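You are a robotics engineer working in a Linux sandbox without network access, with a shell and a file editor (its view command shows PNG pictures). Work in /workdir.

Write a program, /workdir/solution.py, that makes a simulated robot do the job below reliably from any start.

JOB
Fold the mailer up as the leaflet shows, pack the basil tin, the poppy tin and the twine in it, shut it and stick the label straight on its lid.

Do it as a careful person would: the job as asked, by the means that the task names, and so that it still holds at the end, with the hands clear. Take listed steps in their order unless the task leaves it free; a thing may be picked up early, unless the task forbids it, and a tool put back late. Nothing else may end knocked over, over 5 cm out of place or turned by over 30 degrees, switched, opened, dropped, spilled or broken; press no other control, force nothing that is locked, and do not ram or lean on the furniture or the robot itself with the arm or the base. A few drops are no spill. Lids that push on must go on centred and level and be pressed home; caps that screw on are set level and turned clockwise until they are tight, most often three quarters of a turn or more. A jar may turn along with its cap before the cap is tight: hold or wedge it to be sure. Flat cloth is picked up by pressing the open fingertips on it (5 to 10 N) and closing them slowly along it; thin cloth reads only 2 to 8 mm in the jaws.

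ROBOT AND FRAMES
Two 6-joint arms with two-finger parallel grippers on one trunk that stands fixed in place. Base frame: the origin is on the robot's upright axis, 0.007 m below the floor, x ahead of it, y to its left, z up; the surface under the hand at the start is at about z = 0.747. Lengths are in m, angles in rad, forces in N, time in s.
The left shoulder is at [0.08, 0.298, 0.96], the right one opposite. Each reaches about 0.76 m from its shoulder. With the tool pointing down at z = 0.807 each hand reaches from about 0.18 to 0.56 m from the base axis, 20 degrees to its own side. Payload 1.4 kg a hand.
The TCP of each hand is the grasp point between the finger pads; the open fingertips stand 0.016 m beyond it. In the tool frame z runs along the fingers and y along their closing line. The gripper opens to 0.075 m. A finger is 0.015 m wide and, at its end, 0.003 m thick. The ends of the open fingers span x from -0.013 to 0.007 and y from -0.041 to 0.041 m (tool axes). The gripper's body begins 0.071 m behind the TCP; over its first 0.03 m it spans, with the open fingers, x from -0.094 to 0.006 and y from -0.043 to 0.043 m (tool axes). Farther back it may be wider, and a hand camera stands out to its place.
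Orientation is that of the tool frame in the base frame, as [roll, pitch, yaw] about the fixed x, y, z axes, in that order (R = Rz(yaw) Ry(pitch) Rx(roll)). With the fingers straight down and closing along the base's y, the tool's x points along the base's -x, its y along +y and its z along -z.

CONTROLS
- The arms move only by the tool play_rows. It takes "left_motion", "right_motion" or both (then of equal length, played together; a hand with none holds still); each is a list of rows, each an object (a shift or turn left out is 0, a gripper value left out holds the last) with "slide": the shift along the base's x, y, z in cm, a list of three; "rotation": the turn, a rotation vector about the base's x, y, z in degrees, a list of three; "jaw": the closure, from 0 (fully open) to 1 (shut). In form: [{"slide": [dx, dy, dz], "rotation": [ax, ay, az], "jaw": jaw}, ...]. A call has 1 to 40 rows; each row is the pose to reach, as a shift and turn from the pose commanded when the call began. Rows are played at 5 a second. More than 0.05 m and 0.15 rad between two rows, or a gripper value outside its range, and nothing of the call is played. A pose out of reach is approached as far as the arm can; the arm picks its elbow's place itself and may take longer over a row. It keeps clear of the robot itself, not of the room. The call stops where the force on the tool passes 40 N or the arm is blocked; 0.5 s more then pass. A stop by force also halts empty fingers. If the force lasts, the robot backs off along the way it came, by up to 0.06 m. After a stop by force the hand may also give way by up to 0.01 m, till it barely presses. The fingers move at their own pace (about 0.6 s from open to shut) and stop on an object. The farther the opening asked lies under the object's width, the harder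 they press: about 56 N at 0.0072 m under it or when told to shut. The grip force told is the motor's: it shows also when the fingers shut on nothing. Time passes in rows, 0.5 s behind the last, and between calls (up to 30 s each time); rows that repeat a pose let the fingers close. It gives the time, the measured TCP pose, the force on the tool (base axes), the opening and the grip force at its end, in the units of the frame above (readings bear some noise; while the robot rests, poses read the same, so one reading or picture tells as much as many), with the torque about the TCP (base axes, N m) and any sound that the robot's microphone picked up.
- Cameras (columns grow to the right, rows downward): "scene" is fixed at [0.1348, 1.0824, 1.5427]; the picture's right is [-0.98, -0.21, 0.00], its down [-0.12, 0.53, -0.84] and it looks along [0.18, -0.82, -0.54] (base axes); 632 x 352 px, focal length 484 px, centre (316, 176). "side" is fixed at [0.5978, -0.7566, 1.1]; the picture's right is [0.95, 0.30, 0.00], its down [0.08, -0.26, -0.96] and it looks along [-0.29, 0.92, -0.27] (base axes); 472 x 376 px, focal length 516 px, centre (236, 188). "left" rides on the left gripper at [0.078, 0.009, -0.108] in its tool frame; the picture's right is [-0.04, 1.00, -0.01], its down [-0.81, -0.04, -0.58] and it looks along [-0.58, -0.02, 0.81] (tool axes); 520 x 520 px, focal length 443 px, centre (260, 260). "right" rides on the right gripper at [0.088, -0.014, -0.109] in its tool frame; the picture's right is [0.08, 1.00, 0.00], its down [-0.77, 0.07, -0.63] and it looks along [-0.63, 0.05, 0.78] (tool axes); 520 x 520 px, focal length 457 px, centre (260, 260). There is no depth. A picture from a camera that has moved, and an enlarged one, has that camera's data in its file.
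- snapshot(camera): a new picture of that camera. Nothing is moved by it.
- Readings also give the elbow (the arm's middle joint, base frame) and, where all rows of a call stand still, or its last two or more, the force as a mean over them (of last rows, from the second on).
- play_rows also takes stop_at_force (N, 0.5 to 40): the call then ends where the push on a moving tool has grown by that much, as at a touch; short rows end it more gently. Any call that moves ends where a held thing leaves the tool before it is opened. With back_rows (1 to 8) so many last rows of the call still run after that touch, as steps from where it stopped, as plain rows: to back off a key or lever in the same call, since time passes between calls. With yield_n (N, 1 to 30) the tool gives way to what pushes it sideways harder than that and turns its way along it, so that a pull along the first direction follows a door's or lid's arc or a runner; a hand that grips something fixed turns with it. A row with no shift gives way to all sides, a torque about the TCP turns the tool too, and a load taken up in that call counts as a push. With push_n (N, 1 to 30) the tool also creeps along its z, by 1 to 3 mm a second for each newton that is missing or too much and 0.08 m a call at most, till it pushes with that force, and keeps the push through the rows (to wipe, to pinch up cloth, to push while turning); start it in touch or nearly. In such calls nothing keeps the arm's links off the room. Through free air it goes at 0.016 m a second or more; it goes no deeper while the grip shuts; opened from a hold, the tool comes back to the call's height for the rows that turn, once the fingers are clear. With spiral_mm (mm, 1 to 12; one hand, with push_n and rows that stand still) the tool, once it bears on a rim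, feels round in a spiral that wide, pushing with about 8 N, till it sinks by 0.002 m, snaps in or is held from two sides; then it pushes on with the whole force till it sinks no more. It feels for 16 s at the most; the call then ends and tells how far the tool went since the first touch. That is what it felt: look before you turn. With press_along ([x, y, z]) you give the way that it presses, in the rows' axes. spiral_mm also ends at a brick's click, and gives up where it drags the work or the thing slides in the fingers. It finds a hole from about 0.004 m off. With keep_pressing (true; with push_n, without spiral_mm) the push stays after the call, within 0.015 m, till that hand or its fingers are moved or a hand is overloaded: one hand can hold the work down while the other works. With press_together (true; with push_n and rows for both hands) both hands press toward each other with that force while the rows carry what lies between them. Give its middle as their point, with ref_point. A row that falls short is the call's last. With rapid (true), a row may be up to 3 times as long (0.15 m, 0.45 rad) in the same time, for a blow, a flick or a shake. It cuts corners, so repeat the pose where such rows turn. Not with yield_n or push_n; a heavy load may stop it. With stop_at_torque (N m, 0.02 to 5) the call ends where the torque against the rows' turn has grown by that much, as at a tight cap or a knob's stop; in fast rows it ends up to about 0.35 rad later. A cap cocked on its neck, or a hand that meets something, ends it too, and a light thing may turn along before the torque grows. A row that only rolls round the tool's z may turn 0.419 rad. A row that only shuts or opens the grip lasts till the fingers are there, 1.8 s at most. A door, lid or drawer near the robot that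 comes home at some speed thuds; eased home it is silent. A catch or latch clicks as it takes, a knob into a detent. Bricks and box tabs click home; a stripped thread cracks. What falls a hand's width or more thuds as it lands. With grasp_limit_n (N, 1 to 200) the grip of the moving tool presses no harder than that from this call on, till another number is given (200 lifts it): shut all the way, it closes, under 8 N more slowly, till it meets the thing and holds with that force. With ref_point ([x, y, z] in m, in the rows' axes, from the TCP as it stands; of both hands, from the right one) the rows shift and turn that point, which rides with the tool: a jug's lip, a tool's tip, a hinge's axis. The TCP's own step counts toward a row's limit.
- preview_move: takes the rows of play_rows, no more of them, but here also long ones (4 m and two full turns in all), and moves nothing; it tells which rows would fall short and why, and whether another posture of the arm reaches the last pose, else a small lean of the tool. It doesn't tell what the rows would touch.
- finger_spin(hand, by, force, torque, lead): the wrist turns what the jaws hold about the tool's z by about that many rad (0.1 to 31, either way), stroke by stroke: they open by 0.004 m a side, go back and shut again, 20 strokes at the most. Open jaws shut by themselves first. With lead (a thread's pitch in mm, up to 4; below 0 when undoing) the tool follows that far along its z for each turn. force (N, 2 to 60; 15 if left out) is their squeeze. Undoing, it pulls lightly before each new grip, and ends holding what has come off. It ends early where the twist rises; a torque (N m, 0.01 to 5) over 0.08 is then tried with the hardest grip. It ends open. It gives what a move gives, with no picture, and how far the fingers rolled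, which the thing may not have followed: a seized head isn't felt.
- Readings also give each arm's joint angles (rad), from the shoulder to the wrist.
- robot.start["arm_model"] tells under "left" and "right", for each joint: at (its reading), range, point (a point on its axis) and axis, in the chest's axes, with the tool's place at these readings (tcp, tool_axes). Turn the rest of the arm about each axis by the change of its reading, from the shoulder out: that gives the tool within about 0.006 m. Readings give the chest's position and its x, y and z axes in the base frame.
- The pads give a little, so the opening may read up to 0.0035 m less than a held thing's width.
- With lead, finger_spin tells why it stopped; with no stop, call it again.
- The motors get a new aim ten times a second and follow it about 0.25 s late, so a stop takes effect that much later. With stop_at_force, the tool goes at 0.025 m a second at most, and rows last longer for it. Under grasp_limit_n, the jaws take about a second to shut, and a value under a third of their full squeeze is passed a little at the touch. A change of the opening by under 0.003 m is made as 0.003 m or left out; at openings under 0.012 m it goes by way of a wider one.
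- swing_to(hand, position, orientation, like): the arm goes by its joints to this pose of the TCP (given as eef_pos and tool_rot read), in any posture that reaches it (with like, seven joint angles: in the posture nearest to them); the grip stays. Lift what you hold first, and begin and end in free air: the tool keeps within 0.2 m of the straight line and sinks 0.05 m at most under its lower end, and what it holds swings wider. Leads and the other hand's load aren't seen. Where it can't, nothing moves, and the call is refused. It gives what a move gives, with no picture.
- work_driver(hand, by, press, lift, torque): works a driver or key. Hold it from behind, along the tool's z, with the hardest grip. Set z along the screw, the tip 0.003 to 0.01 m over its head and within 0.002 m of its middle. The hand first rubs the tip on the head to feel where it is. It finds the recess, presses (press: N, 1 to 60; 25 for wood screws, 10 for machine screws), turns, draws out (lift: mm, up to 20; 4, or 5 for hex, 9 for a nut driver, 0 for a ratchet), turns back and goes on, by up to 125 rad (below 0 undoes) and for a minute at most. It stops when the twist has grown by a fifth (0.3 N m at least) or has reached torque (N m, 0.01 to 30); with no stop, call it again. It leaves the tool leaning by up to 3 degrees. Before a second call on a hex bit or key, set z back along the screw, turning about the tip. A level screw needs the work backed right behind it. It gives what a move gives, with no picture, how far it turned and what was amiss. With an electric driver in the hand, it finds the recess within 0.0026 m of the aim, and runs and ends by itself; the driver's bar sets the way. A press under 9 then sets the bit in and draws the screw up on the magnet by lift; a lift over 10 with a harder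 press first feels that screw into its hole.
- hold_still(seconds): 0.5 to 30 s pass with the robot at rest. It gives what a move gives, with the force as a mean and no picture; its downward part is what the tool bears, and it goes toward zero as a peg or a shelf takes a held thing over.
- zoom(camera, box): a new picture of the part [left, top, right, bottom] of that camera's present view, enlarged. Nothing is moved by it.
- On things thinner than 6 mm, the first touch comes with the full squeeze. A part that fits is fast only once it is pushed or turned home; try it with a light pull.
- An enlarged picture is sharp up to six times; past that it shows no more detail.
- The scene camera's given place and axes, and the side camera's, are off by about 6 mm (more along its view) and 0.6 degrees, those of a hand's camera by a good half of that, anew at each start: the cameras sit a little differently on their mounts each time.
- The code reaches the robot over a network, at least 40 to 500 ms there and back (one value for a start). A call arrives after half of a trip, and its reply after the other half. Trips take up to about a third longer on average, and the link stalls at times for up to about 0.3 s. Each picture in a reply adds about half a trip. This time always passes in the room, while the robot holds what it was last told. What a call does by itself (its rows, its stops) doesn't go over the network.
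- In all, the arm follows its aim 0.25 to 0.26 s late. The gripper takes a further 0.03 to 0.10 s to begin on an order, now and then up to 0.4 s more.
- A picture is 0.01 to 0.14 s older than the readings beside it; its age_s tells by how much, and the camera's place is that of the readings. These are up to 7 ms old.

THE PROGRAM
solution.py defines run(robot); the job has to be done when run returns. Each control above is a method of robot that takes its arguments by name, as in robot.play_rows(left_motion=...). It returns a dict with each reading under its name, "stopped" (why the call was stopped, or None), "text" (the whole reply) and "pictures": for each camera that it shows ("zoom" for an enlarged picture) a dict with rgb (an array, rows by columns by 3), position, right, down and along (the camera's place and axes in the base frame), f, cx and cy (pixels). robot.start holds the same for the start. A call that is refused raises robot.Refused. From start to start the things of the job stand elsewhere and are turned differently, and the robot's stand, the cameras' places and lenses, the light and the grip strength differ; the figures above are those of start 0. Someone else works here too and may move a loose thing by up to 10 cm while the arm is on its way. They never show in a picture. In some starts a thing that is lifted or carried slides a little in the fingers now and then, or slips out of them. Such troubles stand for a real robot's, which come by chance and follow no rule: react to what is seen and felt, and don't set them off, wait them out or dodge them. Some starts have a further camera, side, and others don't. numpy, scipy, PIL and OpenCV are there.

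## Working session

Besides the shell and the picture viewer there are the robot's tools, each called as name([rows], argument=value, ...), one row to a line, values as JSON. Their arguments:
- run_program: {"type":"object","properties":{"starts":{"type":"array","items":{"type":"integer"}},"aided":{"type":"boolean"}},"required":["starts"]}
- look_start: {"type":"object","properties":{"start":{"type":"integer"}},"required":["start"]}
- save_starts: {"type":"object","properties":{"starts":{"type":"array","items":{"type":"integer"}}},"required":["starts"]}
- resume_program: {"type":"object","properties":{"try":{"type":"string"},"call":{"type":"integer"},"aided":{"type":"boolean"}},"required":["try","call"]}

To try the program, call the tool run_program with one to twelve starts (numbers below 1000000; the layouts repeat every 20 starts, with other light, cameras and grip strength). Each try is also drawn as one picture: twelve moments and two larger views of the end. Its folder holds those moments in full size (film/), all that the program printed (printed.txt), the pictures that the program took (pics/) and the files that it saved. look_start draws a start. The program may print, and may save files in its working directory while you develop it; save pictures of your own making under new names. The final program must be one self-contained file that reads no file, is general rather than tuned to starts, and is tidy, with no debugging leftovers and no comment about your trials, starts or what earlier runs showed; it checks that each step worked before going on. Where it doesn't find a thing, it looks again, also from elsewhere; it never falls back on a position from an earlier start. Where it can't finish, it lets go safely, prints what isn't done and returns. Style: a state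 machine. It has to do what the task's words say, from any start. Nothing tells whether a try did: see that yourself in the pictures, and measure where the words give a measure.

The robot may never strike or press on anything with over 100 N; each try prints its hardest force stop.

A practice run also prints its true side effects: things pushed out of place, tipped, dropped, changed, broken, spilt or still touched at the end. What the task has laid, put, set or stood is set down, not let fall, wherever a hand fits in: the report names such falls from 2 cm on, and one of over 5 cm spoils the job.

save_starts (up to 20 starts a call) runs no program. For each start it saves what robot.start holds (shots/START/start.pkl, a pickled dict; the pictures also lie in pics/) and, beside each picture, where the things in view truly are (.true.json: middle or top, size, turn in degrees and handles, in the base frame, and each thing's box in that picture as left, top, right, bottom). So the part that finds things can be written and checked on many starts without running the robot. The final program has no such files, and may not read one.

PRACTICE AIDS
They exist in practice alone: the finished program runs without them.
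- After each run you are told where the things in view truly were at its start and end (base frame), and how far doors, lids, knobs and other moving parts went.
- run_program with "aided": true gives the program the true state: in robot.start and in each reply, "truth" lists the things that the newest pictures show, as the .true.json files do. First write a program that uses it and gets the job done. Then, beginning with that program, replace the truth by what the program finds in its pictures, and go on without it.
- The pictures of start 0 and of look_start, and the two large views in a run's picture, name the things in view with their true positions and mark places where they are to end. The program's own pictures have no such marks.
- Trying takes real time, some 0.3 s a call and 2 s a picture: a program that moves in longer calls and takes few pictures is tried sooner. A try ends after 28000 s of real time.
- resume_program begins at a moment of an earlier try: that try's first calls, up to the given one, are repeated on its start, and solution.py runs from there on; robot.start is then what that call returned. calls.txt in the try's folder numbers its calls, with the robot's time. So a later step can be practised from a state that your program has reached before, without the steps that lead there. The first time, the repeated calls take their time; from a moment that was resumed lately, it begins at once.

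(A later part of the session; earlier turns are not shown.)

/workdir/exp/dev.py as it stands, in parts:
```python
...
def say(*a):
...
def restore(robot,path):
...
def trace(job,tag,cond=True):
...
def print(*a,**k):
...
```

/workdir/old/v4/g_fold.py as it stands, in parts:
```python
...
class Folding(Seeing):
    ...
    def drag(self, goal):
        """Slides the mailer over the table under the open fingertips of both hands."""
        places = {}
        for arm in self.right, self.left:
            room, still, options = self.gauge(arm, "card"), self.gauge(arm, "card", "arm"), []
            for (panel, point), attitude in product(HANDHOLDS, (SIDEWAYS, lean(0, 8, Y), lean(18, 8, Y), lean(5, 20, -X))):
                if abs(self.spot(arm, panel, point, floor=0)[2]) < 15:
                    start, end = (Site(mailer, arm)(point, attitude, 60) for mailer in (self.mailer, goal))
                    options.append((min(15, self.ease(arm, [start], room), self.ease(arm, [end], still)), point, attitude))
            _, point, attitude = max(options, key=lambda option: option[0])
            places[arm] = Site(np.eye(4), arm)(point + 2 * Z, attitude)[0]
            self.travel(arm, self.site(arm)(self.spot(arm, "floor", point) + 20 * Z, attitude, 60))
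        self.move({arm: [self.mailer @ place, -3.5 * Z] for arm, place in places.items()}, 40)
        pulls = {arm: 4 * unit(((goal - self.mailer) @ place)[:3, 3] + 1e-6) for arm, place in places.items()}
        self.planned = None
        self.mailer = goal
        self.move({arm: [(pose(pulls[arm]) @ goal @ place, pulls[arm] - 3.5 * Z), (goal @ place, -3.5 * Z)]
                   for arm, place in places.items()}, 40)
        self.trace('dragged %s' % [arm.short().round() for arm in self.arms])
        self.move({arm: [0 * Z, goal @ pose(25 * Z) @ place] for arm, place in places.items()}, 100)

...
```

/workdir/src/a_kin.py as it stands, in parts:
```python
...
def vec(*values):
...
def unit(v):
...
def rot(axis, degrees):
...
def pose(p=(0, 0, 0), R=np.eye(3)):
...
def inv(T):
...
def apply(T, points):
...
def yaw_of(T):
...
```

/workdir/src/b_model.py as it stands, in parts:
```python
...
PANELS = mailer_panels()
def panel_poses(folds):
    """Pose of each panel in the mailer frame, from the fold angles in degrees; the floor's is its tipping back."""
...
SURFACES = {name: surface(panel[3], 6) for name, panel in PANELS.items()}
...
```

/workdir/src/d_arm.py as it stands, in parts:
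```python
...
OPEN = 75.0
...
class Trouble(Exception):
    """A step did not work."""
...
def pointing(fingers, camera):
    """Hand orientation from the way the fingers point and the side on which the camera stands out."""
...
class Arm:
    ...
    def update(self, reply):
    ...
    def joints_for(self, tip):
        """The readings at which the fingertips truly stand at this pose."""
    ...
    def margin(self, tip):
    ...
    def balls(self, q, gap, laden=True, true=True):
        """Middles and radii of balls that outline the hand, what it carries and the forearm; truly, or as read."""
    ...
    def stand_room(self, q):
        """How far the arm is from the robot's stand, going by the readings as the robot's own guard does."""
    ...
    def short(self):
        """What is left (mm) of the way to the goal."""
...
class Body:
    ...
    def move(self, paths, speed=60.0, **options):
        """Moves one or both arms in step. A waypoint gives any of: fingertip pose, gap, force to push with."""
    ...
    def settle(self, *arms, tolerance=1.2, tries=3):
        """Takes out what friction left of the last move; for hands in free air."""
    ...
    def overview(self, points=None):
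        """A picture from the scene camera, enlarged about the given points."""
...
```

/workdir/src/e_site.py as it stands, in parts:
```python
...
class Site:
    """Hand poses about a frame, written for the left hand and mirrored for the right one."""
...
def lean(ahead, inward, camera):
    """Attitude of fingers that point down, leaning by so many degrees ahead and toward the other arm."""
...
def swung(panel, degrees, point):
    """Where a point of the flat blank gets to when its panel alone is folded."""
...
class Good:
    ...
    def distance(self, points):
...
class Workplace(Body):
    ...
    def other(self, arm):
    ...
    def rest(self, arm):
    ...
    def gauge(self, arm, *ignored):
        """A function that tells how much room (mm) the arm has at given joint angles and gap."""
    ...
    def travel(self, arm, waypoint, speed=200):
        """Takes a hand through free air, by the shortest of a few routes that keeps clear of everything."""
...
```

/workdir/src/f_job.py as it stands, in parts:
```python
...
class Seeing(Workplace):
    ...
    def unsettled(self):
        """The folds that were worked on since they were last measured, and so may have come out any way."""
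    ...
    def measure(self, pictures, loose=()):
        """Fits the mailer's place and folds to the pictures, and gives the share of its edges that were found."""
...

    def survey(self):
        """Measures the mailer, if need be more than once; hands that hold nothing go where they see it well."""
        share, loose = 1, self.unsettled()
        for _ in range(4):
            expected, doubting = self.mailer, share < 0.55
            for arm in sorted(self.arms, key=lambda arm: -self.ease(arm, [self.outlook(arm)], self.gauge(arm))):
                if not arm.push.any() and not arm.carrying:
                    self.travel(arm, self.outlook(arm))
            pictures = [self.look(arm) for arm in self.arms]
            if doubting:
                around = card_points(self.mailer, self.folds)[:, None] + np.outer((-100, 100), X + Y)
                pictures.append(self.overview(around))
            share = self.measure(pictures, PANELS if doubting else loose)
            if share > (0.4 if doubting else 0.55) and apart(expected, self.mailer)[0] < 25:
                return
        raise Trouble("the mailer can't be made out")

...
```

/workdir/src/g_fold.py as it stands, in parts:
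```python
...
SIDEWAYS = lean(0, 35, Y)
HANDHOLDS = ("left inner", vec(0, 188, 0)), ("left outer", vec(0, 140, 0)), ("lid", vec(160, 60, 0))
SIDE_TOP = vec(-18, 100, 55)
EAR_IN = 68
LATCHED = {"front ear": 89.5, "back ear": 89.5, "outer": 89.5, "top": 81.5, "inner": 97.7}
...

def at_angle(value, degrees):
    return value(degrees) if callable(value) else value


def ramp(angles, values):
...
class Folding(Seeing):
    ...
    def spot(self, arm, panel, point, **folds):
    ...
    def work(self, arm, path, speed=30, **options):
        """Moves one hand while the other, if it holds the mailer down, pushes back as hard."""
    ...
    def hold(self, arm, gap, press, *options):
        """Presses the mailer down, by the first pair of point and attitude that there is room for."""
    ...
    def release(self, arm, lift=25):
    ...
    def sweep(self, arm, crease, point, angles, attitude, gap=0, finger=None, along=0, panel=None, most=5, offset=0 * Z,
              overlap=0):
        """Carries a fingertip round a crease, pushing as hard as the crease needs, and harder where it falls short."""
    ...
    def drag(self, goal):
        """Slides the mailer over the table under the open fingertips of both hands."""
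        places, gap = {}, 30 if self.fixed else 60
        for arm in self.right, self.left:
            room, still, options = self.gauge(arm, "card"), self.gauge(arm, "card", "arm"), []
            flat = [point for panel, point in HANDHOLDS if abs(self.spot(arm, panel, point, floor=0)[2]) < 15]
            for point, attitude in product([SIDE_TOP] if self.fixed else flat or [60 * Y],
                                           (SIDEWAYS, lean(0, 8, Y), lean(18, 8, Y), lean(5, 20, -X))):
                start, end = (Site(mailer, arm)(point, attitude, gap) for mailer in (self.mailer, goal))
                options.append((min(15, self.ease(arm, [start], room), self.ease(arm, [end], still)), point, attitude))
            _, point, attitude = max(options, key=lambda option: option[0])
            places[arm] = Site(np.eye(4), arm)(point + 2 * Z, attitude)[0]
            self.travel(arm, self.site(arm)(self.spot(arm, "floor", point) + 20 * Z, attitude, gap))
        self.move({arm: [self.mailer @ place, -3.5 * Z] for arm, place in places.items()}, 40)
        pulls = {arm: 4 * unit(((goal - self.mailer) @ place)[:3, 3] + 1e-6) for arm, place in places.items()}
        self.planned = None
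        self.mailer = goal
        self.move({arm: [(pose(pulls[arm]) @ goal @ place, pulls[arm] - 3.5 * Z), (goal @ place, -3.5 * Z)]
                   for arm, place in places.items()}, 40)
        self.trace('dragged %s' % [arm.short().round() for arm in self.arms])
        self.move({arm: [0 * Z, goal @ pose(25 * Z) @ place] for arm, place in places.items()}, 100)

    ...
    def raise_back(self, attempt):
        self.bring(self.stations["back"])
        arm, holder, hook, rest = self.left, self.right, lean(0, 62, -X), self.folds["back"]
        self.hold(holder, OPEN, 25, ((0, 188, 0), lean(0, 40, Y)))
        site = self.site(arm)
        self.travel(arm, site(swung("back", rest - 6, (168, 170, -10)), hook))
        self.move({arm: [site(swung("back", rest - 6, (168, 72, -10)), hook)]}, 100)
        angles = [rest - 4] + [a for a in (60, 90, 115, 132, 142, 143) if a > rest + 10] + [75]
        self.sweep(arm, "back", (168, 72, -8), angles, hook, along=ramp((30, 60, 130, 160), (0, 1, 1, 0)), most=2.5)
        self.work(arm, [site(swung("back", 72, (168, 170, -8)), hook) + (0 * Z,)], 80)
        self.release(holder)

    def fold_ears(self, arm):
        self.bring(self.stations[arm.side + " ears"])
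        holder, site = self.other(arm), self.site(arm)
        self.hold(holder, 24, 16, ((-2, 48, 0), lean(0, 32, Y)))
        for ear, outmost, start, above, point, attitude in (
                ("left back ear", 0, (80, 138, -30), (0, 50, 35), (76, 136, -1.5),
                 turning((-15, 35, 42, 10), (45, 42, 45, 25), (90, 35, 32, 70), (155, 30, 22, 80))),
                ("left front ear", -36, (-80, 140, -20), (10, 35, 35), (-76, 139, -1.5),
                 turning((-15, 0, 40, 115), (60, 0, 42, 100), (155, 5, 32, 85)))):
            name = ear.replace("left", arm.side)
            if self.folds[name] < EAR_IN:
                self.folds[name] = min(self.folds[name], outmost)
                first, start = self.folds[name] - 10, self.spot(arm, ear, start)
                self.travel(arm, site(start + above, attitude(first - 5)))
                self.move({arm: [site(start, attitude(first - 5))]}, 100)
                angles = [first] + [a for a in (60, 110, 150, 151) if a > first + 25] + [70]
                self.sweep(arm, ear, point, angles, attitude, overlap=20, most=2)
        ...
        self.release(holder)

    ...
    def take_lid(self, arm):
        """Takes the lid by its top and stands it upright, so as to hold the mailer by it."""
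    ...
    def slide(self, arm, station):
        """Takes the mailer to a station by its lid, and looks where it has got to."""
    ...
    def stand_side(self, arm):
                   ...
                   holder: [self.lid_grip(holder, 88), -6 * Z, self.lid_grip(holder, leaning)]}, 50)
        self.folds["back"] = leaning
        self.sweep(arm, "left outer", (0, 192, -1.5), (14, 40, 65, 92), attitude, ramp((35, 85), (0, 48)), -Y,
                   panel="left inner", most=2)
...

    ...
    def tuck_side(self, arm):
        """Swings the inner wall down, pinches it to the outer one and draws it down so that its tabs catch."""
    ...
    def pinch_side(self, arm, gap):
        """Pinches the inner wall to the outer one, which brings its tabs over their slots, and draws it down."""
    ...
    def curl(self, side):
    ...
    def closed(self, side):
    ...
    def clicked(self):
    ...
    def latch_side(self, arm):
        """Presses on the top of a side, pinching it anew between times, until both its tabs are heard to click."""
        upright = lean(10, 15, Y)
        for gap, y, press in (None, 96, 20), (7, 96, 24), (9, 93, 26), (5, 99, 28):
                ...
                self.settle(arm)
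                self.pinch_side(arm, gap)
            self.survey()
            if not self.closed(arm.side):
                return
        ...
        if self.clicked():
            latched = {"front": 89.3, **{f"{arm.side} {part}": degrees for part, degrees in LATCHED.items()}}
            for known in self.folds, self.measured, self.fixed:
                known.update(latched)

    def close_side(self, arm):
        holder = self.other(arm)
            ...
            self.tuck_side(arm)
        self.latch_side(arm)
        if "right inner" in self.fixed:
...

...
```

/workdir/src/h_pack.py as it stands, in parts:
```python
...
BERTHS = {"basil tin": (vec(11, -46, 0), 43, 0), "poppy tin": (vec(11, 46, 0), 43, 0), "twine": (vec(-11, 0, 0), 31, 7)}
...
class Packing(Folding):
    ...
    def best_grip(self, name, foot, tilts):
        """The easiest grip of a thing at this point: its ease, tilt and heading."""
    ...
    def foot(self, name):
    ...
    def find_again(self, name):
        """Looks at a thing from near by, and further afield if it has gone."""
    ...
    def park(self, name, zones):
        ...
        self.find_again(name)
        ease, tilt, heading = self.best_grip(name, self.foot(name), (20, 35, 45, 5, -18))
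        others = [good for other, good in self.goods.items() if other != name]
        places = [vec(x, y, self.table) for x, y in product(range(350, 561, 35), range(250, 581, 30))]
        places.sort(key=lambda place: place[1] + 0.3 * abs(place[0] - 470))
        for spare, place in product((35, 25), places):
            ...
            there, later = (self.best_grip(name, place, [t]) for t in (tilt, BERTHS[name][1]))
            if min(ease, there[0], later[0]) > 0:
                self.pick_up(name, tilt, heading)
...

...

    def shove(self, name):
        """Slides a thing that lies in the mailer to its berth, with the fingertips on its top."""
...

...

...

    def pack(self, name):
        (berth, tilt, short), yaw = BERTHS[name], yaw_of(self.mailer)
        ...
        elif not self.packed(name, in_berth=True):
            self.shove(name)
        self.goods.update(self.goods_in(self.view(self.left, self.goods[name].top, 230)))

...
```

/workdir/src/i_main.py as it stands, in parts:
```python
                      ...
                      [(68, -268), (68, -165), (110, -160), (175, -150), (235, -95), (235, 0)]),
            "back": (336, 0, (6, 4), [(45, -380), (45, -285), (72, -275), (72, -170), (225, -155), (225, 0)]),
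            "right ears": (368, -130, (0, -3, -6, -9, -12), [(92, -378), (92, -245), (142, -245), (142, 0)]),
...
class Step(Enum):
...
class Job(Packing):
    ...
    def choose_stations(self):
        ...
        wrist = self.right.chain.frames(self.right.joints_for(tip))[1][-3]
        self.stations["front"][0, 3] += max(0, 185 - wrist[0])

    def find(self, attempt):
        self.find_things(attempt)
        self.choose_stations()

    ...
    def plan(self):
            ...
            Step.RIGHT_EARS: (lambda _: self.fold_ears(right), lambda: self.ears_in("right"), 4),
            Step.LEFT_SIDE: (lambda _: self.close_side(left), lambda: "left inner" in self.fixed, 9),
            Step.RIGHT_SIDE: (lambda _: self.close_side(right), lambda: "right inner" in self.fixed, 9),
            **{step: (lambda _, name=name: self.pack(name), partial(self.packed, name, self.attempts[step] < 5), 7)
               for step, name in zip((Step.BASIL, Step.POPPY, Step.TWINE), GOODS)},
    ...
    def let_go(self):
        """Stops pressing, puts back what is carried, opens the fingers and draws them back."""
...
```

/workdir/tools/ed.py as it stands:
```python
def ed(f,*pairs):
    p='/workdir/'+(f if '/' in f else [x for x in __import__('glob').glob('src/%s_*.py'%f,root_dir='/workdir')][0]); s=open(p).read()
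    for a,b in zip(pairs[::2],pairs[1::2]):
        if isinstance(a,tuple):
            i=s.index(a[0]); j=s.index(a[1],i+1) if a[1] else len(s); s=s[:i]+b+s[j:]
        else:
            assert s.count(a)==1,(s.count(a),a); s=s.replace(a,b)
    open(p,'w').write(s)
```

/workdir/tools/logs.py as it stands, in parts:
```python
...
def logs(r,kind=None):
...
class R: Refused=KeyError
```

```bash
cd /workdir; python3 - <<'E'
exec(open('tools/ed.py').read())
ed('i','"back": (336, 0,','"back": (350, 0,',
'''        self.stations["front"][0, 3] += max(0, 185 - wrist[0])
''','''        self.stations["front"][0, 3] += max(0, 185 - wrist[0])
        # At the back wall the left camera comes near to the stand.
        tip, _ = Site(self.stations["back"], self.left)(swung("back", 143, HOOK_POINT), HOOK)
        self.stations["back"][0, 3] += max(0, 26 - self.left.stand_room(self.left.joints_for(tip)))
''',
'''            Step.LEFT_SIDE: (lambda _: self.close_side(left), lambda: "left inner" in self.fixed, 9),
            Step.RIGHT_SIDE: (lambda _: self.close_side(right), lambda: "right inner" in self.fixed, 9),
''','''            Step.LEFT_SIDE: (partial(self.close_side, left), lambda: "left inner" in self.fixed, 10),
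            Step.RIGHT_SIDE: (partial(self.close_side, right), lambda: "right inner" in self.fixed, 10),
''')
ed('f','def survey(self):','def survey(self, *doubtful):',
'share, loose = 1, self.unsettled()','share, loose = 1, {*self.unsettled(), *doubtful}',
'''                pictures.append(self.overview(around))
            share = self.measure(pictures, PANELS if doubting else loose)
''','''                pictures, loose = pictures + [self.overview(around)], PANELS
            share = self.measure(pictures, [name for name in PANELS if name in loose])
''')
ed('g','SIDE_TOP = ','HOOK, HOOK_POINT = lean(0, 62, -X), vec(168, 72, -8)\nSIDE_TOP = ',
('        places, gap = {}, 30 if','                start, end = (Site'),'''        places = {}
        for arm in self.right, self.left:
            room, still, options = self.gauge(arm, "card"), self.gauge(arm, "card", "arm"), []
            flat = [point for panel, point in HANDHOLDS if abs(self.spot(arm, panel, point, floor=0)[2]) < 15]
            points, gap = ([SIDE_TOP], 30) if arm.side + " top" in self.fixed else (flat or [60 * Y], 60)
            for point, attitude in product(points, DRAGGING):
''',
'SIDE_TOP = ','DRAGGING = SIDEWAYS, lean(0, 8, Y), lean(18, 8, Y), lean(5, 20, -X), lean(-22, 15, Y)\nSIDE_TOP = ',
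('        arm, holder, hook, rest = self.left','    def fold_ears'),'''        arm, holder, rest = self.left, self.right, self.folds["back"]
        self.hold(holder, OPEN, 25, ((0, 188, 0), lean(0, 40, Y)))
        site, beside = self.site(arm), HOOK_POINT + 98 * Y
        self.travel(arm, site(swung("back", rest - 6, beside - 2 * Z), HOOK))
        self.move({arm: [site(swung("back", rest - 6, HOOK_POINT - 2 * Z), HOOK)]}, 100)
        angles = [rest - 4] + [a for a in (60, 90, 115, 132, 142, 143) if a > rest + 10] + [75]
        self.sweep(arm, "back", HOOK_POINT, angles, HOOK, along=ramp((30, 60, 130, 160), (0, 1, 1, 0)), most=2.5)
        self.work(arm, [site(swung("back", 72, beside), HOOK) + (0 * Z,)], 80)
        self.release(holder)

''',
'''        self.folds["back"] = leaning
''','''        self.trace('set down %s' % holder.short().round())
        if holder.short()[2] < -12:
            raise Trouble("the lid slid in the fingers")
        self.folds["back"] = leaning
''',
'upright = lean(10, 15, Y)','upright = lean(12, 20, Y)',
'''                self.pinch_side(arm, gap)
            self.survey()
''','''                self.pinch_side(arm, gap)
            self.survey(*panels_of(arm, "outer", "top", "inner"))
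''',
'''            latched = {"front": 89.3, **{f"{arm.side} {part}": degrees for part, degrees in LATCHED.items()}}
''','''            latched = dict(zip(panels_of(arm, *LATCHED), LATCHED.values()), front=89.3)
''',
'def at_angle(','''def panels_of(arm, *parts):
    return [f"{arm.side} {part}" for part in parts]


def at_angle(''',
('    def close_side(self, arm):','        self.latch_side(arm)'),'''    def close_side(self, arm, attempt):
        holder, (*ears, outer) = self.other(arm), panels_of(arm, "front ear", "back ear", "outer")
        if attempt:
            self.survey(*panels_of(arm, *LATCHED))
            if self.folds[outer] < 30 and min(self.folds[ear] for ear in ears) < EAR_IN - 4:
                return self.fold_ears(arm)
        self.take_lid(holder)
        self.slide(holder, self.stations[arm.side + " side"])
        if self.folds[outer] < 75:
            self.heard = ""
        if not self.closed(arm.side) and not self.clicked():
            (self.stand_side if self.curl(arm.side) < 40 or self.folds[outer] < 22 else self.catch_side)(arm)
            self.tuck_side(arm)
''')
ed('h',('    def shove(self, name):','    def pack(self, name):'),'''    def shove(self, name, goal, turn):
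        """Slides a thing with the fingertips on its top; `turn` gives the hand's orientation over each point."""
        arm, start = self.left, self.goods[name].top
        pull = 2.5 * unit(goal - start)

        def over(top, height):
            return pose(top + height * Z, turn(top)), 0.0

        self.travel(arm, over(start, 55))
        self.move({arm: [over(start, 12)]})
        self.settle(arm, tolerance=2)
        self.move({arm: [over(start, 4), -4 * Z, over(goal, 4) + (pull - 4 * Z,), 0 * Z, over(goal, 55)]}, 30)
        self.goods[name].top = goal

    def shove_to_berth(self, name):
        def turn(top):
            ahead = np.interp(apply(inv(self.mailer), top)[0], (-30, -11, 11, 30), (16, 30, 42, 52))
            return self.mailer[:3, :3] @ pointing(*lean(ahead, 0, -X))

        self.shove(name, apply(self.mailer, BERTHS[name][0] + 19 * Z), turn)

    def fetch(self, name):
        """Slides a thing that can't be gripped where it stands toward the middle of the left hand's reach."""
        arm, top, room = self.left, self.goods[name].top, self.gauge(self.left, name)
        others = [good for other, good in self.goods.items() if other != name]

        def crowding(goal):
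            return -min([35] + [good.distance(np.linspace(top, goal, 5)[1:]).min() for good in others])

        def ease(R):
            waypoints = [(pose(point + height * Z, R), 0) for point in (top, goal) for height in (4, 55)]
            return min(12, self.ease(arm, waypoints, room)) - R[2, 2]

        goal = min((top + rot(Z, aside) @ unit(vec(450, 330, top[2]) - top) * 70 for aside in (0, 35, -35, 70, -70)),
                   key=crowding)
        best = max((rot(Z, heading) @ pointing(*lean(tilt, 0, camera)) for tilt, heading, camera
                    in product((10, 30, 48, 58, 66), range(-180, 180, 20), (Y, -Y, -X))), key=ease)
        self.trace(f'fetch {name} ease {ease(best):.0f} way {best[:, 2]}')
        self.shove(name, goal, lambda _: best)

''','            self.shove(name)\n','            self.shove_to_berth(name)\n',
'''(20, 35, 45, 5, -18))
''','''(20, 35, 45, 5, -18))
        if ease <= 0:
            return self.fetch(name)
''','if min(ease, there[0], later[0]) > 0:','if min(there[0], later[0]) > 0:')
E
./mk "STATE='/workdir/runs/092_start220/state_485_RIGHT_SIDE.pkl'; GLANCE='RIGHT_SIDE (lifted|right outer 92)'; STOP='BASIL'; VIEW=['scene',(0,-80,50),380]"; ./show 092_start223 POPPY "POPPY #2" 160; ls runs/092_start223 | grep POPPY | tr '\n' ' '; cat > /tmp/t.py <<'E'
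exec(open('tools/logs.py').read()); import glob
job=restore(R(),sorted(glob.glob('runs/092_start223/state_*_POPPY.pkl'))[-1]); job.shove=lambda n,g,t: print(g.round(), t(0)[:,0], job.left.chain.margin(job.left.joints_for(pose(job.goods[n].top+55*Z,t(0)))))
Job.trace=lambda s,t,c=1: print(t)
for p in (job.goods['poppy tin'].top[:2].copy(),(790,145),(810,200),(190,300),(200,420),(450,680)):
    job.goods['poppy tin'].top[:2]=p; t=time.time(); print(p,job.best_grip('poppy tin',job.foot('poppy tin'),(20,35,45,5,-18))); job.fetch('poppy tin'); print(time.time()-t)
E
python3 /tmp/t.py
```

```text
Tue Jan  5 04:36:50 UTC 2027
POPPY #0 call 552 t 1088
 goods [556] p[774 180]err[5 3]
 goods [559] p[774 180]err[5 3]
!! Trouble in packing the poppy tin: the poppy tin can't be moved aside
 fit [567] 0.96 moved -0 -0 -0.0 | 
POPPY #1 call 567 t 1133
 goods [571] p[774 179]err[5 2]
 goods [574] p[774 179]err[5 2]
!! Trouble in packing the poppy tin: the poppy tin can't be moved aside
 fit [582] 0.95 moved 0 0 0.0 | 
POPPY #2 call 582 t 1178
POPPY #3 call 597 t 1222
 goods [601] p[775 180]err[5 3]
 goods [604] p[775 180]err[6 3]
!! Trouble in packing the poppy tin: the poppy tin can't be moved aside
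 fit [612] 0.95 moved 0 -0 0.0 | 
POPPY #4 call 612 t 1268
 goods [616] p[775 181]err[5 4]
 goods [619] p[775 182]err[6 5]
!! Trouble in packing the poppy tin: the poppy tin can't be moved aside
 fit [627] 0.95 moved -0 1 0.0 | 
POPPY #5 call 627 t 1313
 goods [631] p[774 180]err[5 3]
 goods [634] p[774 181]err[5 4]
!! Trouble in packing the poppy tin: the poppy tin can't be moved aside
 fit [642] 0.95 moved 0 -0 -0.1 | 
POPPY #6 call 642 t 1358
 goods [646] p[774 181]err[5 4]
 goods [649] p[774 181]err[5 4]
!! Trouble in packing the poppy tin: the poppy tin can't be moved aside
 fit [657] 0.95 moved 0 0 0.1 | 
!! Not done: packing the poppy tin; packing the twine; folding the lid's right wing in; folding the lid's left wing and its flap in; shutting the lid; pressing 
 end [664] d [ 0 -5 0] 0.1 LW=15 LT=82 LFE=90 LO=90 LI=97 LBE=90 F=89 B=89
state_552_POPPY.pkl state_567_POPPY.pkl state_582_POPPY.pkl state_597_POPPY.pkl state_612_POPPY.pkl state_627_POPPY.pkl state_642_POPPY.pkl [774.5 181. ] (np.float64(-41.11893154278788), 5, 0)
fetch poppy tin ease 13 way [ 0.6 -0.5 -0.5]
[711. 210. 758.] [0.6 0.8 0. ] 0.15182213663185418
1.2307171821594238
(790, 145) (np.float64(-41.11890800088583), 5, 0)
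fetch poppy tin ease 13 way [ 0.8  0.  -0.5]
[729. 178. 758.] [ 0. -1.  0.] 0.21500846372137783
1.2475557327270508
(810, 200) (np.float64(-41.11898759119773), 5, 0)
fetch poppy tin ease 12 way [ 0.9 -0.3 -0.4]
[744. 224. 758.] [0.3 0.9 0. ] 0.3075772626380472
1.2254862785339355
(190, 300) (np.float64(3.7077895837667256), -18, 0)
fetch poppy tin ease 5 way [ 0.   0.2 -1. ]
[260. 308. 758.] [-1.   0.2  0. ] 0.4486889594330923
1.205594539642334
(200, 420) (np.float64(1.7176668846901748), -18, 0)
fetch poppy tin ease 13 way [-0.1 -0.7 -0.7]
[266. 396. 758.] [-1.   0.2  0. ] 0.20252485139806464
1.1983554363250732
(450, 680) (15, 20, 0)
fetch poppy tin ease 13 way [ 0.2  0.1 -1. ]
[450. 610. 758.] [-0.3  0.9  0. ] 0.13303258114889505
1.1999843120574951
```

resume_program(try="092_start220", call=485, aided=true)

```text
start 220: the program ran to its end; ended at 1307 s after 41 calls; force stops 0; side effects: none; picture: runs/095_start220/film.png
truly, at the start (base frame, m): mailer middle [0.306, 0.013, 0.749], turned -95.0 degrees; basil tin middle [0.525, 0.293, 0.756], turned -100.0 degrees; mailer inside top [0.31, 0.013, 0.75], turned -95.0 degrees; poppy tin middle [0.252, 0.364, 0.756], turned 78.0 degrees; twine middle [0.325, 0.318, 0.757], turned 119.0 degrees; label middle [0.506, -0.265, 0.822], turned -91.0 degrees; mailer left inner wall middle [0.322, 0.205, 0.749], turned to 0.0 degrees (shut 90.0, open 0.0); mailer right outer wall middle [0.296, -0.117, 0.749], turned to -0.0 degrees (shut 90.0, open 0.0); mailer right front ear middle [0.217, -0.103, 0.749], turned to -0.0 degrees (shut 90.0, open 0.0); mailer left wall top middle [0.319, 0.175, 0.749], turned to 0.0 degrees (shut 90.0, open 0.0); mailer front wall middle [0.225, 0.02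, 0.749], turned to -0.0 degrees (shut 90.0, open 0.0); mailer right wall top middle [0.294, -0.148, 0.749], turned to 0.0 degrees (shut 90.0, open 0.0); mailer left outer wall middle [0.317, 0.144, 0.749], turned to -0.0 degrees (shut 90.0, open 0.0); mailer right back ear middle [0.376, -0.116, 0.749], turned to 0.0 degrees (shut 90.0, open 0.0); mailer right inner wall middle [0.291, -0.178, 0.749], turned to 0.0 degrees (shut 90.0, open 0.0); mailer left front ear middle [0.236, 0.143, 0.749], turned to -0.0 degrees (shut 90.0, open 0.0)
truly, at the end (base frame, m): mailer middle [0.395, 0.012, 0.749], turned -91.0 degrees; basil tin middle [0.458, 0.371, 0.756], turned -103.0 degrees; mailer inside top [0.399, 0.012, 0.75], turned -91.0 degrees; poppy tin middle [0.252, 0.364, 0.756], turned 78.0 degrees; twine middle [0.559, 0.366, 0.757], turned -121.0 degrees; label middle [0.506, -0.265, 0.822], turned -91.0 degrees; mailer right lid wing middle [0.447, -0.101, 0.857], turned to 0.1 degrees (shut 90.0, open 0.0); mailer left lid wing middle [0.447, 0.122, 0.857], turned to 14.3 degrees (shut 90.0, open 0.0); mailer right wall top middle [0.392, -0.088, 0.804], turned to 80.3 degrees (shut 90.0, open 0.0); mailer left wall top middle [0.397, 0.112, 0.804], turned to 86.1 degrees (shut 90.0, open 0.0); mailer right front ear middle [0.362, -0.087, 0.775], turned to 89.5 degrees (shut 90.0, open 0.0); mailer left front ear middle [0.366, 0.113, 0.775], turned to 89.5 degrees (shut 90.0, open 0.0); mailer right outer wall middle [0.392, -0.091, 0.776], turned to 89.6 degrees (shut 90.0, open 0.0); mailer right inner wall middle [0.392, -0.084, 0.778], turned to 98.8 degrees (shut 90.0, open 0.0); mailer left outer wall middle [0.397, 0.116, 0.776], turned to 89.5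 degrees (shut 90.0, open 0.0); mailer left inner wall middle [0.397, 0.109, 0.777], turned to 93.1 degrees (shut 90.0, open 0.0)
truly, parts that move: mailer left inner wall turns from 90 (shut) to 0 (open) degrees: 0 at the start, 0 to 93.1 on the way, 93.1 at the end; mailer right outer wall turns from 90 (shut) to 0 (open) degrees: -0 at the start, -0 to 90.5 on the way, 89.6 at the end; mailer right front ear turns from 90 (shut) to 0 (open) degrees: -0 at the start, -0 to 90 on the way, 89.5 at the end; mailer left wall top turns from 90 (shut) to 0 (open) degrees: 0 at the start, 0 to 86.4 on the way, 86.1 at the end; mailer front wall turns from 90 (shut) to 0 (open) degrees: -0 at the start, -0 to 88.1 on the way, 88.1 at the end; mailer right wall top turns from 90 (shut) to 0 (open) degrees: 0 at the start, 0 to 99.1 on the way, 80.3 at the end; mailer left outer wall turns from 90 (shut) to 0 (open) degrees: -0 at the start, -0 to 89.5 on the way, 89.5 at the end; mailer right back ear turns from 90 (shut) to 0 (open) degrees: 0 at the start, 0 to 90.1 on the way, 89.5 at the end
RIGHT_SIDE BASIL
```

```bash
cd /workdir; cat runs/095_start220/trace.txt | cut -c1-170
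```

```text
RIGHT_SIDE #0 call 485 t 0
    lid gap 2.5
  fit [495] 0.95 moved 3 -2 0.5  | err -0.1 0.7 -0.2 
  lifted [499] d [19 -5 69] 4.6 tilt[5] LW=14 RFE=77 LT=86 B=89 LBE=90
    set down [ 3. -8.  2.]
  right outer 92 [504] d [-3  6  2] 1.6 tilt[3] RI=5 RT=6 RO=90 RFE=90 RBE=90
    right outer 40:1.2/-4 65:0.6/-1 92:0.4/-0
    right top 60:2.6/-1
    right top 90:2.5/-3
    right inner 35:2.9/1 70:2.9/4
    again 9.3
  [513] ['heard: click, click']
    drawn 9.5 10 [ 5. -1.  4.]
  fit [520] 0.96 moved 1 1 -0.1  | err 1.0 0.8 -0.2 
  fit [526] 0.96 moved 8 2 -1.6  | err 2.4 0.3 0.1 
BASIL #0 call 526 t 1305
```

```bash
cd /workdir; cat mk; cat > exp/refold.py <<'E'
def steps(job):
    job.folds['right front ear']=50; job.folds['right back ear']=50; job.measured.update(job.folds)
    job.fold_ears(job.right); job.survey(); job.close_side(job.right,1); job.survey(); say(job.fixed)
    job.travel(job.right,job.rest(job.right))
    job.find_again('poppy tin'); job.fetch('poppy tin'); job.find_again('poppy tin')
    for n,t in (('twine',58),('basil tin',66)):
        job.find_again(n); top=job.goods[n].top
        job.shove(n,top+(-25,55,0),lambda _:rot(Z,-50)@pointing(*lean(t,0,Y))); say('goal',job.goods[n].top); job.find_again(n)
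    job.let_go()
E
E=refold ./mk "STATE='/workdir/runs/092_start220/state_485_RIGHT_SIDE.pkl'; GLANCE='RIGHT_SIDE (lifted|right outer 92)'; STOP='BASIL'; VIEW=['scene',(0,-80,50),380]"
```

```text
#!/bin/bash
cd /workdir; cat src/*.py exp/dev.py > solution.py; echo "$*" >> solution.py; [ -n "$E" ] && cat exp/$E.py >> solution.py; python3 -m py_compile solution.py; date
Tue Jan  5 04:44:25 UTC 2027
```

resume_program(try="092_start220", call=485, aided=true)

```text
start 220: the program ran to its end; ended at 1661 s after 174 calls; force stops 0; side effects: none; picture: runs/096_start220/film.png
truly, at the start (base frame, m): mailer middle [0.306, 0.013, 0.749], turned -95.0 degrees; basil tin middle [0.525, 0.293, 0.756], turned -100.0 degrees; mailer inside top [0.31, 0.013, 0.75], turned -95.0 degrees; poppy tin middle [0.252, 0.364, 0.756], turned 78.0 degrees; twine middle [0.325, 0.318, 0.757], turned 119.0 degrees; label middle [0.506, -0.265, 0.822], turned -91.0 degrees; mailer left inner wall middle [0.322, 0.205, 0.749], turned to 0.0 degrees (shut 90.0, open 0.0); mailer right outer wall middle [0.296, -0.117, 0.749], turned to -0.0 degrees (shut 90.0, open 0.0); mailer right front ear middle [0.217, -0.103, 0.749], turned to -0.0 degrees (shut 90.0, open 0.0); mailer left wall top middle [0.319, 0.175, 0.749], turned to 0.0 degrees (shut 90.0, open 0.0); mailer front wall middle [0.225, 0.02, 0.749], turned to -0.0 degrees (shut 90.0, open 0.0); mailer right wall top middle [0.294, -0.148, 0.749], turned to 0.0 degrees (shut 90.0, open 0.0); mailer left outer wall middle [0.317, 0.144, 0.749], turned to -0.0 degrees (shut 90.0, open 0.0); mailer right back ear middle [0.376, -0.116, 0.749], turned to 0.0 degrees (shut 90.0, open 0.0); mailer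 right inner wall middle [0.291, -0.178, 0.749], turned to 0.0 degrees (shut 90.0, open 0.0); mailer left front ear middle [0.236, 0.143, 0.749], turned to -0.0 degrees (shut 90.0, open 0.0)
truly, at the end (base frame, m): mailer middle [0.396, 0.003, 0.749], turned -89.0 degrees; basil tin middle [0.438, 0.42, 0.756], turned -101.0 degrees; mailer inside top [0.4, 0.003, 0.75], turned -89.0 degrees; poppy tin middle [0.253, 0.364, 0.756], turned 78.0 degrees; twine middle [0.559, 0.366, 0.757], turned -121.0 degrees; label middle [0.506, -0.265, 0.822], turned -91.0 degrees; mailer left lid wing middle [0.445, 0.115, 0.857], turned to 14.4 degrees (shut 90.0, open 0.0); mailer left outer wall middle [0.395, 0.106, 0.776], turned to 89.5 degrees (shut 90.0, open 0.0); mailer left wall top middle [0.395, 0.103, 0.804], turned to 86.2 degrees (shut 90.0, open 0.0); mailer left front ear middle [0.364, 0.103, 0.775], turned to 89.5 degrees (shut 90.0, open 0.0); label feeder middle [0.546, -0.266, 0.785], turned -91.0 degrees; mailer right lid wing middle [0.453, -0.108, 0.857], turned to 0.1 degrees (shut 90.0, open 0.0); mailer right wall top middle [0.397, -0.097, 0.804], turned to 79.9 degrees (shut 90.0, open 0.0); mailer right front ear middle [0.367, -0.098, 0.775], turned to 89.5 degrees (shut 90.0, open 0.0); mailer right outer wall middle [0.397, -0.101, 0.776], turned to 89.6 degrees (shut 90.0, open 0.0); mailer right inner wall middle [0.397, -0.094, 0.778], turned to 99.3 degrees (shut 90.0, open 0.0)
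truly, parts that move: mailer left inner wall turns from 90 (shut) to 0 (open) degrees: 0 at the start, 0 to 93.1 on the way, 93 at the end; mailer right outer wall turns from 90 (shut) to 0 (open) degrees: -0 at the start, -0 to 90.5 on the way, 89.6 at the end; mailer right front ear turns from 90 (shut) to 0 (open) degrees: -0 at the start, -0 to 90.1 on the way, 89.5 at the end; mailer left wall top turns from 90 (shut) to 0 (open) degrees: 0 at the start, 0 to 86.4 on the way, 86.2 at the end; mailer front wall turns from 90 (shut) to 0 (open) degrees: -0 at the start, -0 to 89.4 on the way, 89.4 at the end; mailer right wall top turns from 90 (shut) to 0 (open) degrees: 0 at the start, -0.1 to 99 on the way, 79.9 at the end; mailer left outer wall turns from 90 (shut) to 0 (open) degrees: -0 at the start, -0 to 90.4 on the way, 89.5 at the end; mailer right back ear turns from 90 (shut) to 0 (open) degrees: 0 at the start, 0 to 172 on the way, 89.5 at the end
lf.travel(arm, over(start, 55))
    ~~~~~~~~~~~^^^^^^^^^^^^^^^^^^^^^^
  File "solution.py", line 1196, in travel
    self.move({arm: best[1] + [waypoint]}, speed)
    ~~~~~~~~~^^^^^^^^^^^^^^^^^^^^^^^^^^^^^^^^^^^^
  File "solution.py", line 1017, in move
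    self.play(aims, **options)
    ~~~~~~~~~^^^^^^^^^^^^^^^^^
  File "solution.py", line 978, in play
    raise Trouble(f"a move was stopped: {reply['stopped']}") if stopped else OutOfReach("a move fell short")
<run_path>.Trouble: a move was stopped: stopped in row 26 (left hand): the arm was blocked; the commanded pose is now the measured one
```

```bash
cd /workdir; ls runs | tail -3; grep -v "^  File\|^    [~^]\|^    self\|^    job\|^    try" runs/096_start220/trace.txt | cut -c1-170 | head -70
```

```text
094_start220
095_start220
096_start220
    dragged [array([ 18., -11.,  12.]), array([-1.,  0., -5.])]
  fit [495] 0.87 moved 13 -8 -1.6  | err 1.2 0.2 -0.0 RFE=51/77 RBE=47/84
    dragged [array([ 7., -5., -1.]), array([ 2., -0., -5.])]
  fit [505] 0.88 moved 2 -1 0.3  | err 1.2 0.4 -0.0 RFE=51/77 RBE=45/84
    left travel spare 2 ends 77 -23
  [506] ['the left forearm leant on something, up to 5 N']
  [507] ['the left forearm leant on something, up to 8 N']
  [508] ['the left forearm leant on something, up to 14 N']
    hold [-0.2 -4.4  0.6] [-0.  -0.   0.1] force [ 0.7 -1.4 19.2]
    right back ear 60:0.6/-4 110:-0.2/2 150:0.1/2 151:0.4/2 70:0.0/-0
    right front ear 60:0.6/-5 110:-0.2/-0 150:-0.2/1 151:0.0/2 70:0.0/2
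  fit [533] 0.94 moved -7 4 -4.8 RFE=71 RBE=94 | err 1.0 0.4 -0.0 
  fit [538] 0.93 moved 0 0 0.0  | err 1.1 0.6 -0.0 
    unsettled [541] [ 3. -7. -0.] [-5.  0.  2.] q [-0.4  0.6  1.4  1.   0.6  1.3] lag [-11.  17. -11. -29.  17. -19.] F [-2.  2.  0.]
    lid gap 2.5
  fit [548] 0.97 moved 2 1 0.3  | err 0.4 0.6 0.0 
  lifted [552] d [16 -5 79] 3.8 tilt[6] LW=14 LT=86 RFE=73 B=89 LBE=90
    set down [ 6. -8.  5.]
  right outer 92 [557] d [-10   7   4] 1.8 tilt[5] RI=5 RT=6 RO=90 RFE=90 RBE=97
    right outer 40:1.2/-1 65:1.1/-2 92:0.8/-4
    right top 60:2.6/-1
    right top 90:2.5/-4
    right inner 35:2.9/3 70:3.2/7
    again 15.6
    drawn 10.4 15 [7. 0. 7.]
  fit [572] 0.88 moved -10 13 -0.2 RO=90 RT=80 RI=99 | err 0.8 -0.2 -0.3 
    drawn 9.1 12 [3. 0. 2.]
  [587] ['heard: click, click']
  fit [592] 0.90 moved 1 -2 -0.3  | err 1.7 -0.7 -0.3 
    unsettled [596] [6. 8. 5.] [3. 3. 3.] q [ 0.7  0.4  1.9  0.4 -0.  -0.7] lag [ 6. 15.  9. 24. 13. 10.] F [1. 1. 0.]
  fit [606] 0.96 moved 5 -7 0.8  | err 1.1 0.3 -0.3 
  fit [612] 0.95 moved 5 1 -0.5  | err 2.9 -0.1 0.1 
{'left outer', 'right top', 'front', 'right back ear', 'left front ear', 'left top', 'right front ear', 'right outer', 'right inner', 'left inner', 'left back ear'}
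  goods [616] p[252 368]err[1 2] b[457 375]err[0 4]
    fetch poppy tin ease 13 way [-0.2 -0.  -1. ]
  goods [625] b[457 374]err[0 3] t[559 368]err[1 3]
  goods [629]
  goods [632]
  goods [635] b[457 374]err[0 3]
  goods [638] p[251 367]err[0 1] t[559 369]err[2 3]
  goods [641] p[252 368]err[1 2]
  goods [644] b[459 374]err[2 3] t[559 368]err[1 3]
goal [534.6 423.5 765.5]
  goods [652] b[440 423]err[3 3] t[560 368]err[2 3]
  goods [655] b[438 424]err[1 4] t[559 369]err[2 4]
    left travel spare 2 ends 77 -9
  [657] ['the left forearm leant on something, up to 17 N', 'stopped in row 26 (left hand): the arm was blocked']
Traceback (most recent call last):
<run_path>.Trouble: a move was stopped: stopped in row 26 (left hand): the arm was blocked; the commanded pose is now the measured one
```

```bash
cd /workdir; cat > /tmp/t.py <<'E'
exec(open('tools/logs.py').read()); import glob
job=restore(R(),'runs/092_start220/state_485_RIGHT_SIDE.pkl'); job.mailer=job.stations['right ears']; print(job.mailer[:3,3],yaw_of(job.mailer)); L=job.left
for att in (lean(0,32,Y),lean(15,30,Y),lean(25,20,Y),lean(20,25,-X)):
  q=L.joints_for(job.site(L)((-2,48,20),att,24)[0]); P,r=L.balls(q,24); o=[]
  for n,T in panel_poses(job.folds).items():
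    D=cdist(P,apply(job.mailer@T,SURFACES[n])).min(1)-r-3
    if D.min()<10: o.append((n,int(D.min()),int(D.argmin()-len(P))))
  print(q,o,apply(inv(job.mailer),P[-4:]).round().tolist(),(P[:,2]-r-job.table)[-16:].min())
print({n:g.top.round(1) for n,g in job.goods.items()},job.table)
E
python3 /tmp/t.py; grep -l "leant" runs/09[0-5]*/trace.txt runs/08*/trace.txt; grep -h "leant" runs/092*/trace.txt | cut -c1-100 | head
```

```text
[374.8  45.  747. ] -3.0000000000000004
[-0.4  0.5  2.   0.3  0.5  1.1] [('flap', -22, -3)] [[40.0, 90.0, 215.0], [66.0, 79.0, 222.0], [-14.0, 123.0, 274.0], [-22.0, 105.0, 274.0]] 57.623532552321876
[-0.5  0.4  2.3 -0.   0.3  1.1] [('front', 8, -87)] [[-11.0, 79.0, 221.0], [11.0, 67.0, 235.0], [-73.0, 123.0, 264.0], [-83.0, 105.0, 264.0]] 62.11184361100936
[-0.7  0.4  2.4 -0.2  0.   1. ] [('front', 0, -87)] [[-48.0, 39.0, 218.0], [-28.0, 25.0, 234.0], [-105.0, 93.0, 257.0], [-117.0, 77.0, 256.0]] 80.08937596114367
[-0.4  0.5  2.2 -0.   0.3 -0.5] [('lid', -3, -38), ('flap', -3, -3), ('left front ear', 2, -88), ('left back ear', 8, -116), ('left outer', 2, -84), ('left top', 0, -88), ('left inner', 0, -88), ('left wing', -12, -35)] [[22.0, 113.0, 216.0], [46.0, 104.0, 230.0], [-45.0, 148.0, 259.0], [-52.0, 129.0, 259.0]] 80.11314444884783
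{'poppy tin': array([250.4, 368. , 765.5]), 'basil tin': array([456.4, 374.8, 765.5]), 'twine': array([560. , 370. , 765.5])} 745.4777406852572
```

```bash
cd /workdir; python3 - <<'E'
exec(open('tools/ed.py').read())
ed('g','((-2, 48, 0), lean(0, 32, Y)))','((-2, 48, 0), lean(np.interp(self.folds["back"], (74, 88), (0, 13)), 32, Y)))')
ed('h','pull = 2.5 * unit(goal - start)','pull = 4 * unit(goal - start)',
'''        self.move({arm: [over(start, 4), -4 * Z, over(goal, 4) + (pull - 4 * Z,), 0 * Z, over(goal, 55)]}, 30)
''','''        self.move({arm: [over(start, 0), -5 * Z]}, 30)
        self.trace('on top %s %s' % (arm.short().round(), arm.force))
        self.move({arm: [pull - 5 * Z, over(goal, 0)]}, 30)
        self.trace('slid %s %s' % (arm.short().round(), arm.force))
        self.move({arm: [0 * Z, over(goal, 55)]})
''')
E
cat > exp/refold.py <<'E'
def steps(job):
    job.travel(job.right,job.rest(job.right))
    job.find_again('poppy tin'); job.fetch('poppy tin'); say('goal',job.goods['poppy tin'].top); job.find_again('poppy tin')
    for n,t,d in (('twine',58,(60,0,0)),('twine',58,(-50,30,0)),('basil tin',30,(-50,30,0))):
        job.find_again(n); top=job.goods[n].top
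        job.shove(n,top+d,lambda _:rot(Z,10)@pointing(*lean(t,0,Y))); say('goal',job.goods[n].top); job.find_again(n)
    job.let_go()
E
E=refold ./mk "STATE='/workdir/runs/092_start220/state_485_RIGHT_SIDE.pkl'"
```

```text
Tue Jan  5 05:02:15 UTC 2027
```

resume_program(try="092_start220", call=485, aided=true)

```text
start 220: the program ran to its end; ended at 1348 s after 57 calls; force stops 0; side effects: none; picture: runs/097_start220/film.png
truly, at the start (base frame, m): mailer middle [0.306, 0.013, 0.749], turned -95.0 degrees; basil tin middle [0.525, 0.293, 0.756], turned -100.0 degrees; mailer inside top [0.31, 0.013, 0.75], turned -95.0 degrees; poppy tin middle [0.252, 0.364, 0.756], turned 78.0 degrees; twine middle [0.325, 0.318, 0.757], turned 119.0 degrees; label middle [0.506, -0.265, 0.822], turned -91.0 degrees; mailer left inner wall middle [0.322, 0.205, 0.749], turned to 0.0 degrees (shut 90.0, open 0.0); mailer right outer wall middle [0.296, -0.117, 0.749], turned to -0.0 degrees (shut 90.0, open 0.0); mailer right front ear middle [0.217, -0.103, 0.749], turned to -0.0 degrees (shut 90.0, open 0.0); mailer left wall top middle [0.319, 0.175, 0.749], turned to 0.0 degrees (shut 90.0, open 0.0); mailer front wall middle [0.225, 0.02, 0.749], turned to -0.0 degrees (shut 90.0, open 0.0); mailer right wall top middle [0.294, -0.148, 0.749], turned to 0.0 degrees (shut 90.0, open 0.0); mailer left outer wall middle [0.317, 0.144, 0.749], turned to -0.0 degrees (shut 90.0, open 0.0); mailer right back ear middle [0.376, -0.116, 0.749], turned to 0.0 degrees (shut 90.0, open 0.0); mailer right inner wall middle [0.291, -0.178, 0.749], turned to 0.0 degrees (shut 90.0, open 0.0); mailer left front ear middle [0.236, 0.143, 0.749],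 turned to -0.0 degrees (shut 90.0, open 0.0)
truly, at the end (base frame, m): mailer middle [0.388, 0.021, 0.749], turned -94.0 degrees; basil tin middle [0.403, 0.406, 0.756], turned -101.0 degrees; poppy tin middle [0.351, 0.356, 0.756], turned 79.0 degrees; twine middle [0.572, 0.4, 0.757], turned -121.0 degrees; label middle [0.506, -0.265, 0.822], turned -91.0 degrees; mailer right inner wall middle [0.373, -0.17, 0.75], turned to 0.1 degrees (shut 90.0, open 0.0); mailer left lid wing middle [0.448, 0.128, 0.857], turned to 14.3 degrees (shut 90.0, open 0.0); mailer left wall top middle [0.395, 0.121, 0.804], turned to 86.4 degrees (shut 90.0, open 0.0); label feeder middle [0.546, -0.266, 0.785], turned -91.0 degrees; mailer left outer wall middle [0.395, 0.125, 0.776], turned to 89.5 degrees (shut 90.0, open 0.0); mailer right lid wing middle [0.436, -0.095, 0.857], turned to 0.1 degrees (shut 90.0, open 0.0); mailer right front ear middle [0.348, -0.081, 0.775], turned to 77.3 degrees (shut 90.0, open 0.0); mailer right outer wall middle [0.378, -0.109, 0.749], turned to 0.7 degrees (shut 90.0, open 0.0); mailer right back ear middle [0.411, -0.083, 0.775], turned to 84.1 degrees (shut 90.0, open 0.0)
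truly, parts that move: mailer left inner wall turns from 90 (shut) to 0 (open) degrees: 0 at the start, 0 to 93.1 on the way, 93.1 at the end; mailer right outer wall turns from 90 (shut) to 0 (open) degrees: -0 at the start, -0 to 0.7 on the way, 0.7 at the end; mailer right front ear turns from 90 (shut) to 0 (open) degrees: -0 at the start, -0 to 77.3 on the way, 77.3 at the end; mailer left wall top turns from 90 (shut) to 0 (open) degrees: 0 at the start, 0 to 86.4 on the way, 86.4 at the end; mailer front wall turns from 90 (shut) to 0 (open) degrees: -0 at the start, -0 to 88.1 on the way, 88.1 at the end; mailer right wall top turns from 90 (shut) to 0 (open) degrees: 0 at the start, 0 to 0 on the way, 0 at the end; mailer left outer wall turns from 90 (shut) to 0 (open) degrees: -0 at the start, -0 to 89.5 on the way, 89.5 at the end; mailer right back ear turns from 90 (shut) to 0 (open) degrees: 0 at the start, 0 to 84.1 on the way, 84.1 at the end
```

```bash
cd /workdir; cat runs/097_start220/trace.txt | cut -c1-130 | head -70
```

```text
  goods [489] p[253 367]err[2 2] b[456 374]err[-1  3]
    fetch poppy tin ease 13 way [-0.2 -0.  -1. ]
    on top [2. 0. 0.] [-0.4 -0.6  6.6]
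    slid [-28.  -4.  -0.] [-3.4  1.2  5. ]
goal [321.8 354.6 765.5]
  goods [499] p[351 358]err[1 2] b[457 373]err[0 3] t[559 367]err[1 2]
  goods [502] b[459 374]err[2 3] t[560 368]err[2 3]
    on top [2. 2. 2.] [1.2 1.2 5.6]
    slid [-3.  7.  1.] [-4.6 -0.4  5.3]
goal [620.5 368.5 765.5]
  goods [512] t[621 370]err[2 4]
  goods [515] t[621 371]err[2 4]
    on top [ 1. -1.  2.] [ 0.4 -0.5  7.7]
    slid [ 4. -5.  1.] [ 5.1 -0.7  2.9]
goal [571.2 401.1 765.5]
  goods [526] b[463 375]err[6 4] t[574 403]err[3 4]
  goods [529] b[460 374]err[3 4]
    on top [2. 1. 0.] [ 0.3 -0.2  7. ]
    slid [10. -8.  1.] [ 3.  -0.3  5. ]
goal [410.5 405.  765.5]
  goods [539] b[403 409]err[1 2] p[352 360]err[2 3]
```

```bash
cd /workdir; python3 - <<'E'
exec(open('tools/ed.py').read())
ed('h','pull = 4 * unit(goal - start)','pull = 2.5 * unit(goal - start)')
E
mkdir -p old/v8; cp src/* old/v8; ./mk "GLANCE='SHUT (pinched|lid 70)'; TRIES={}"
```

```text
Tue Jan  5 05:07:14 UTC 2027
```

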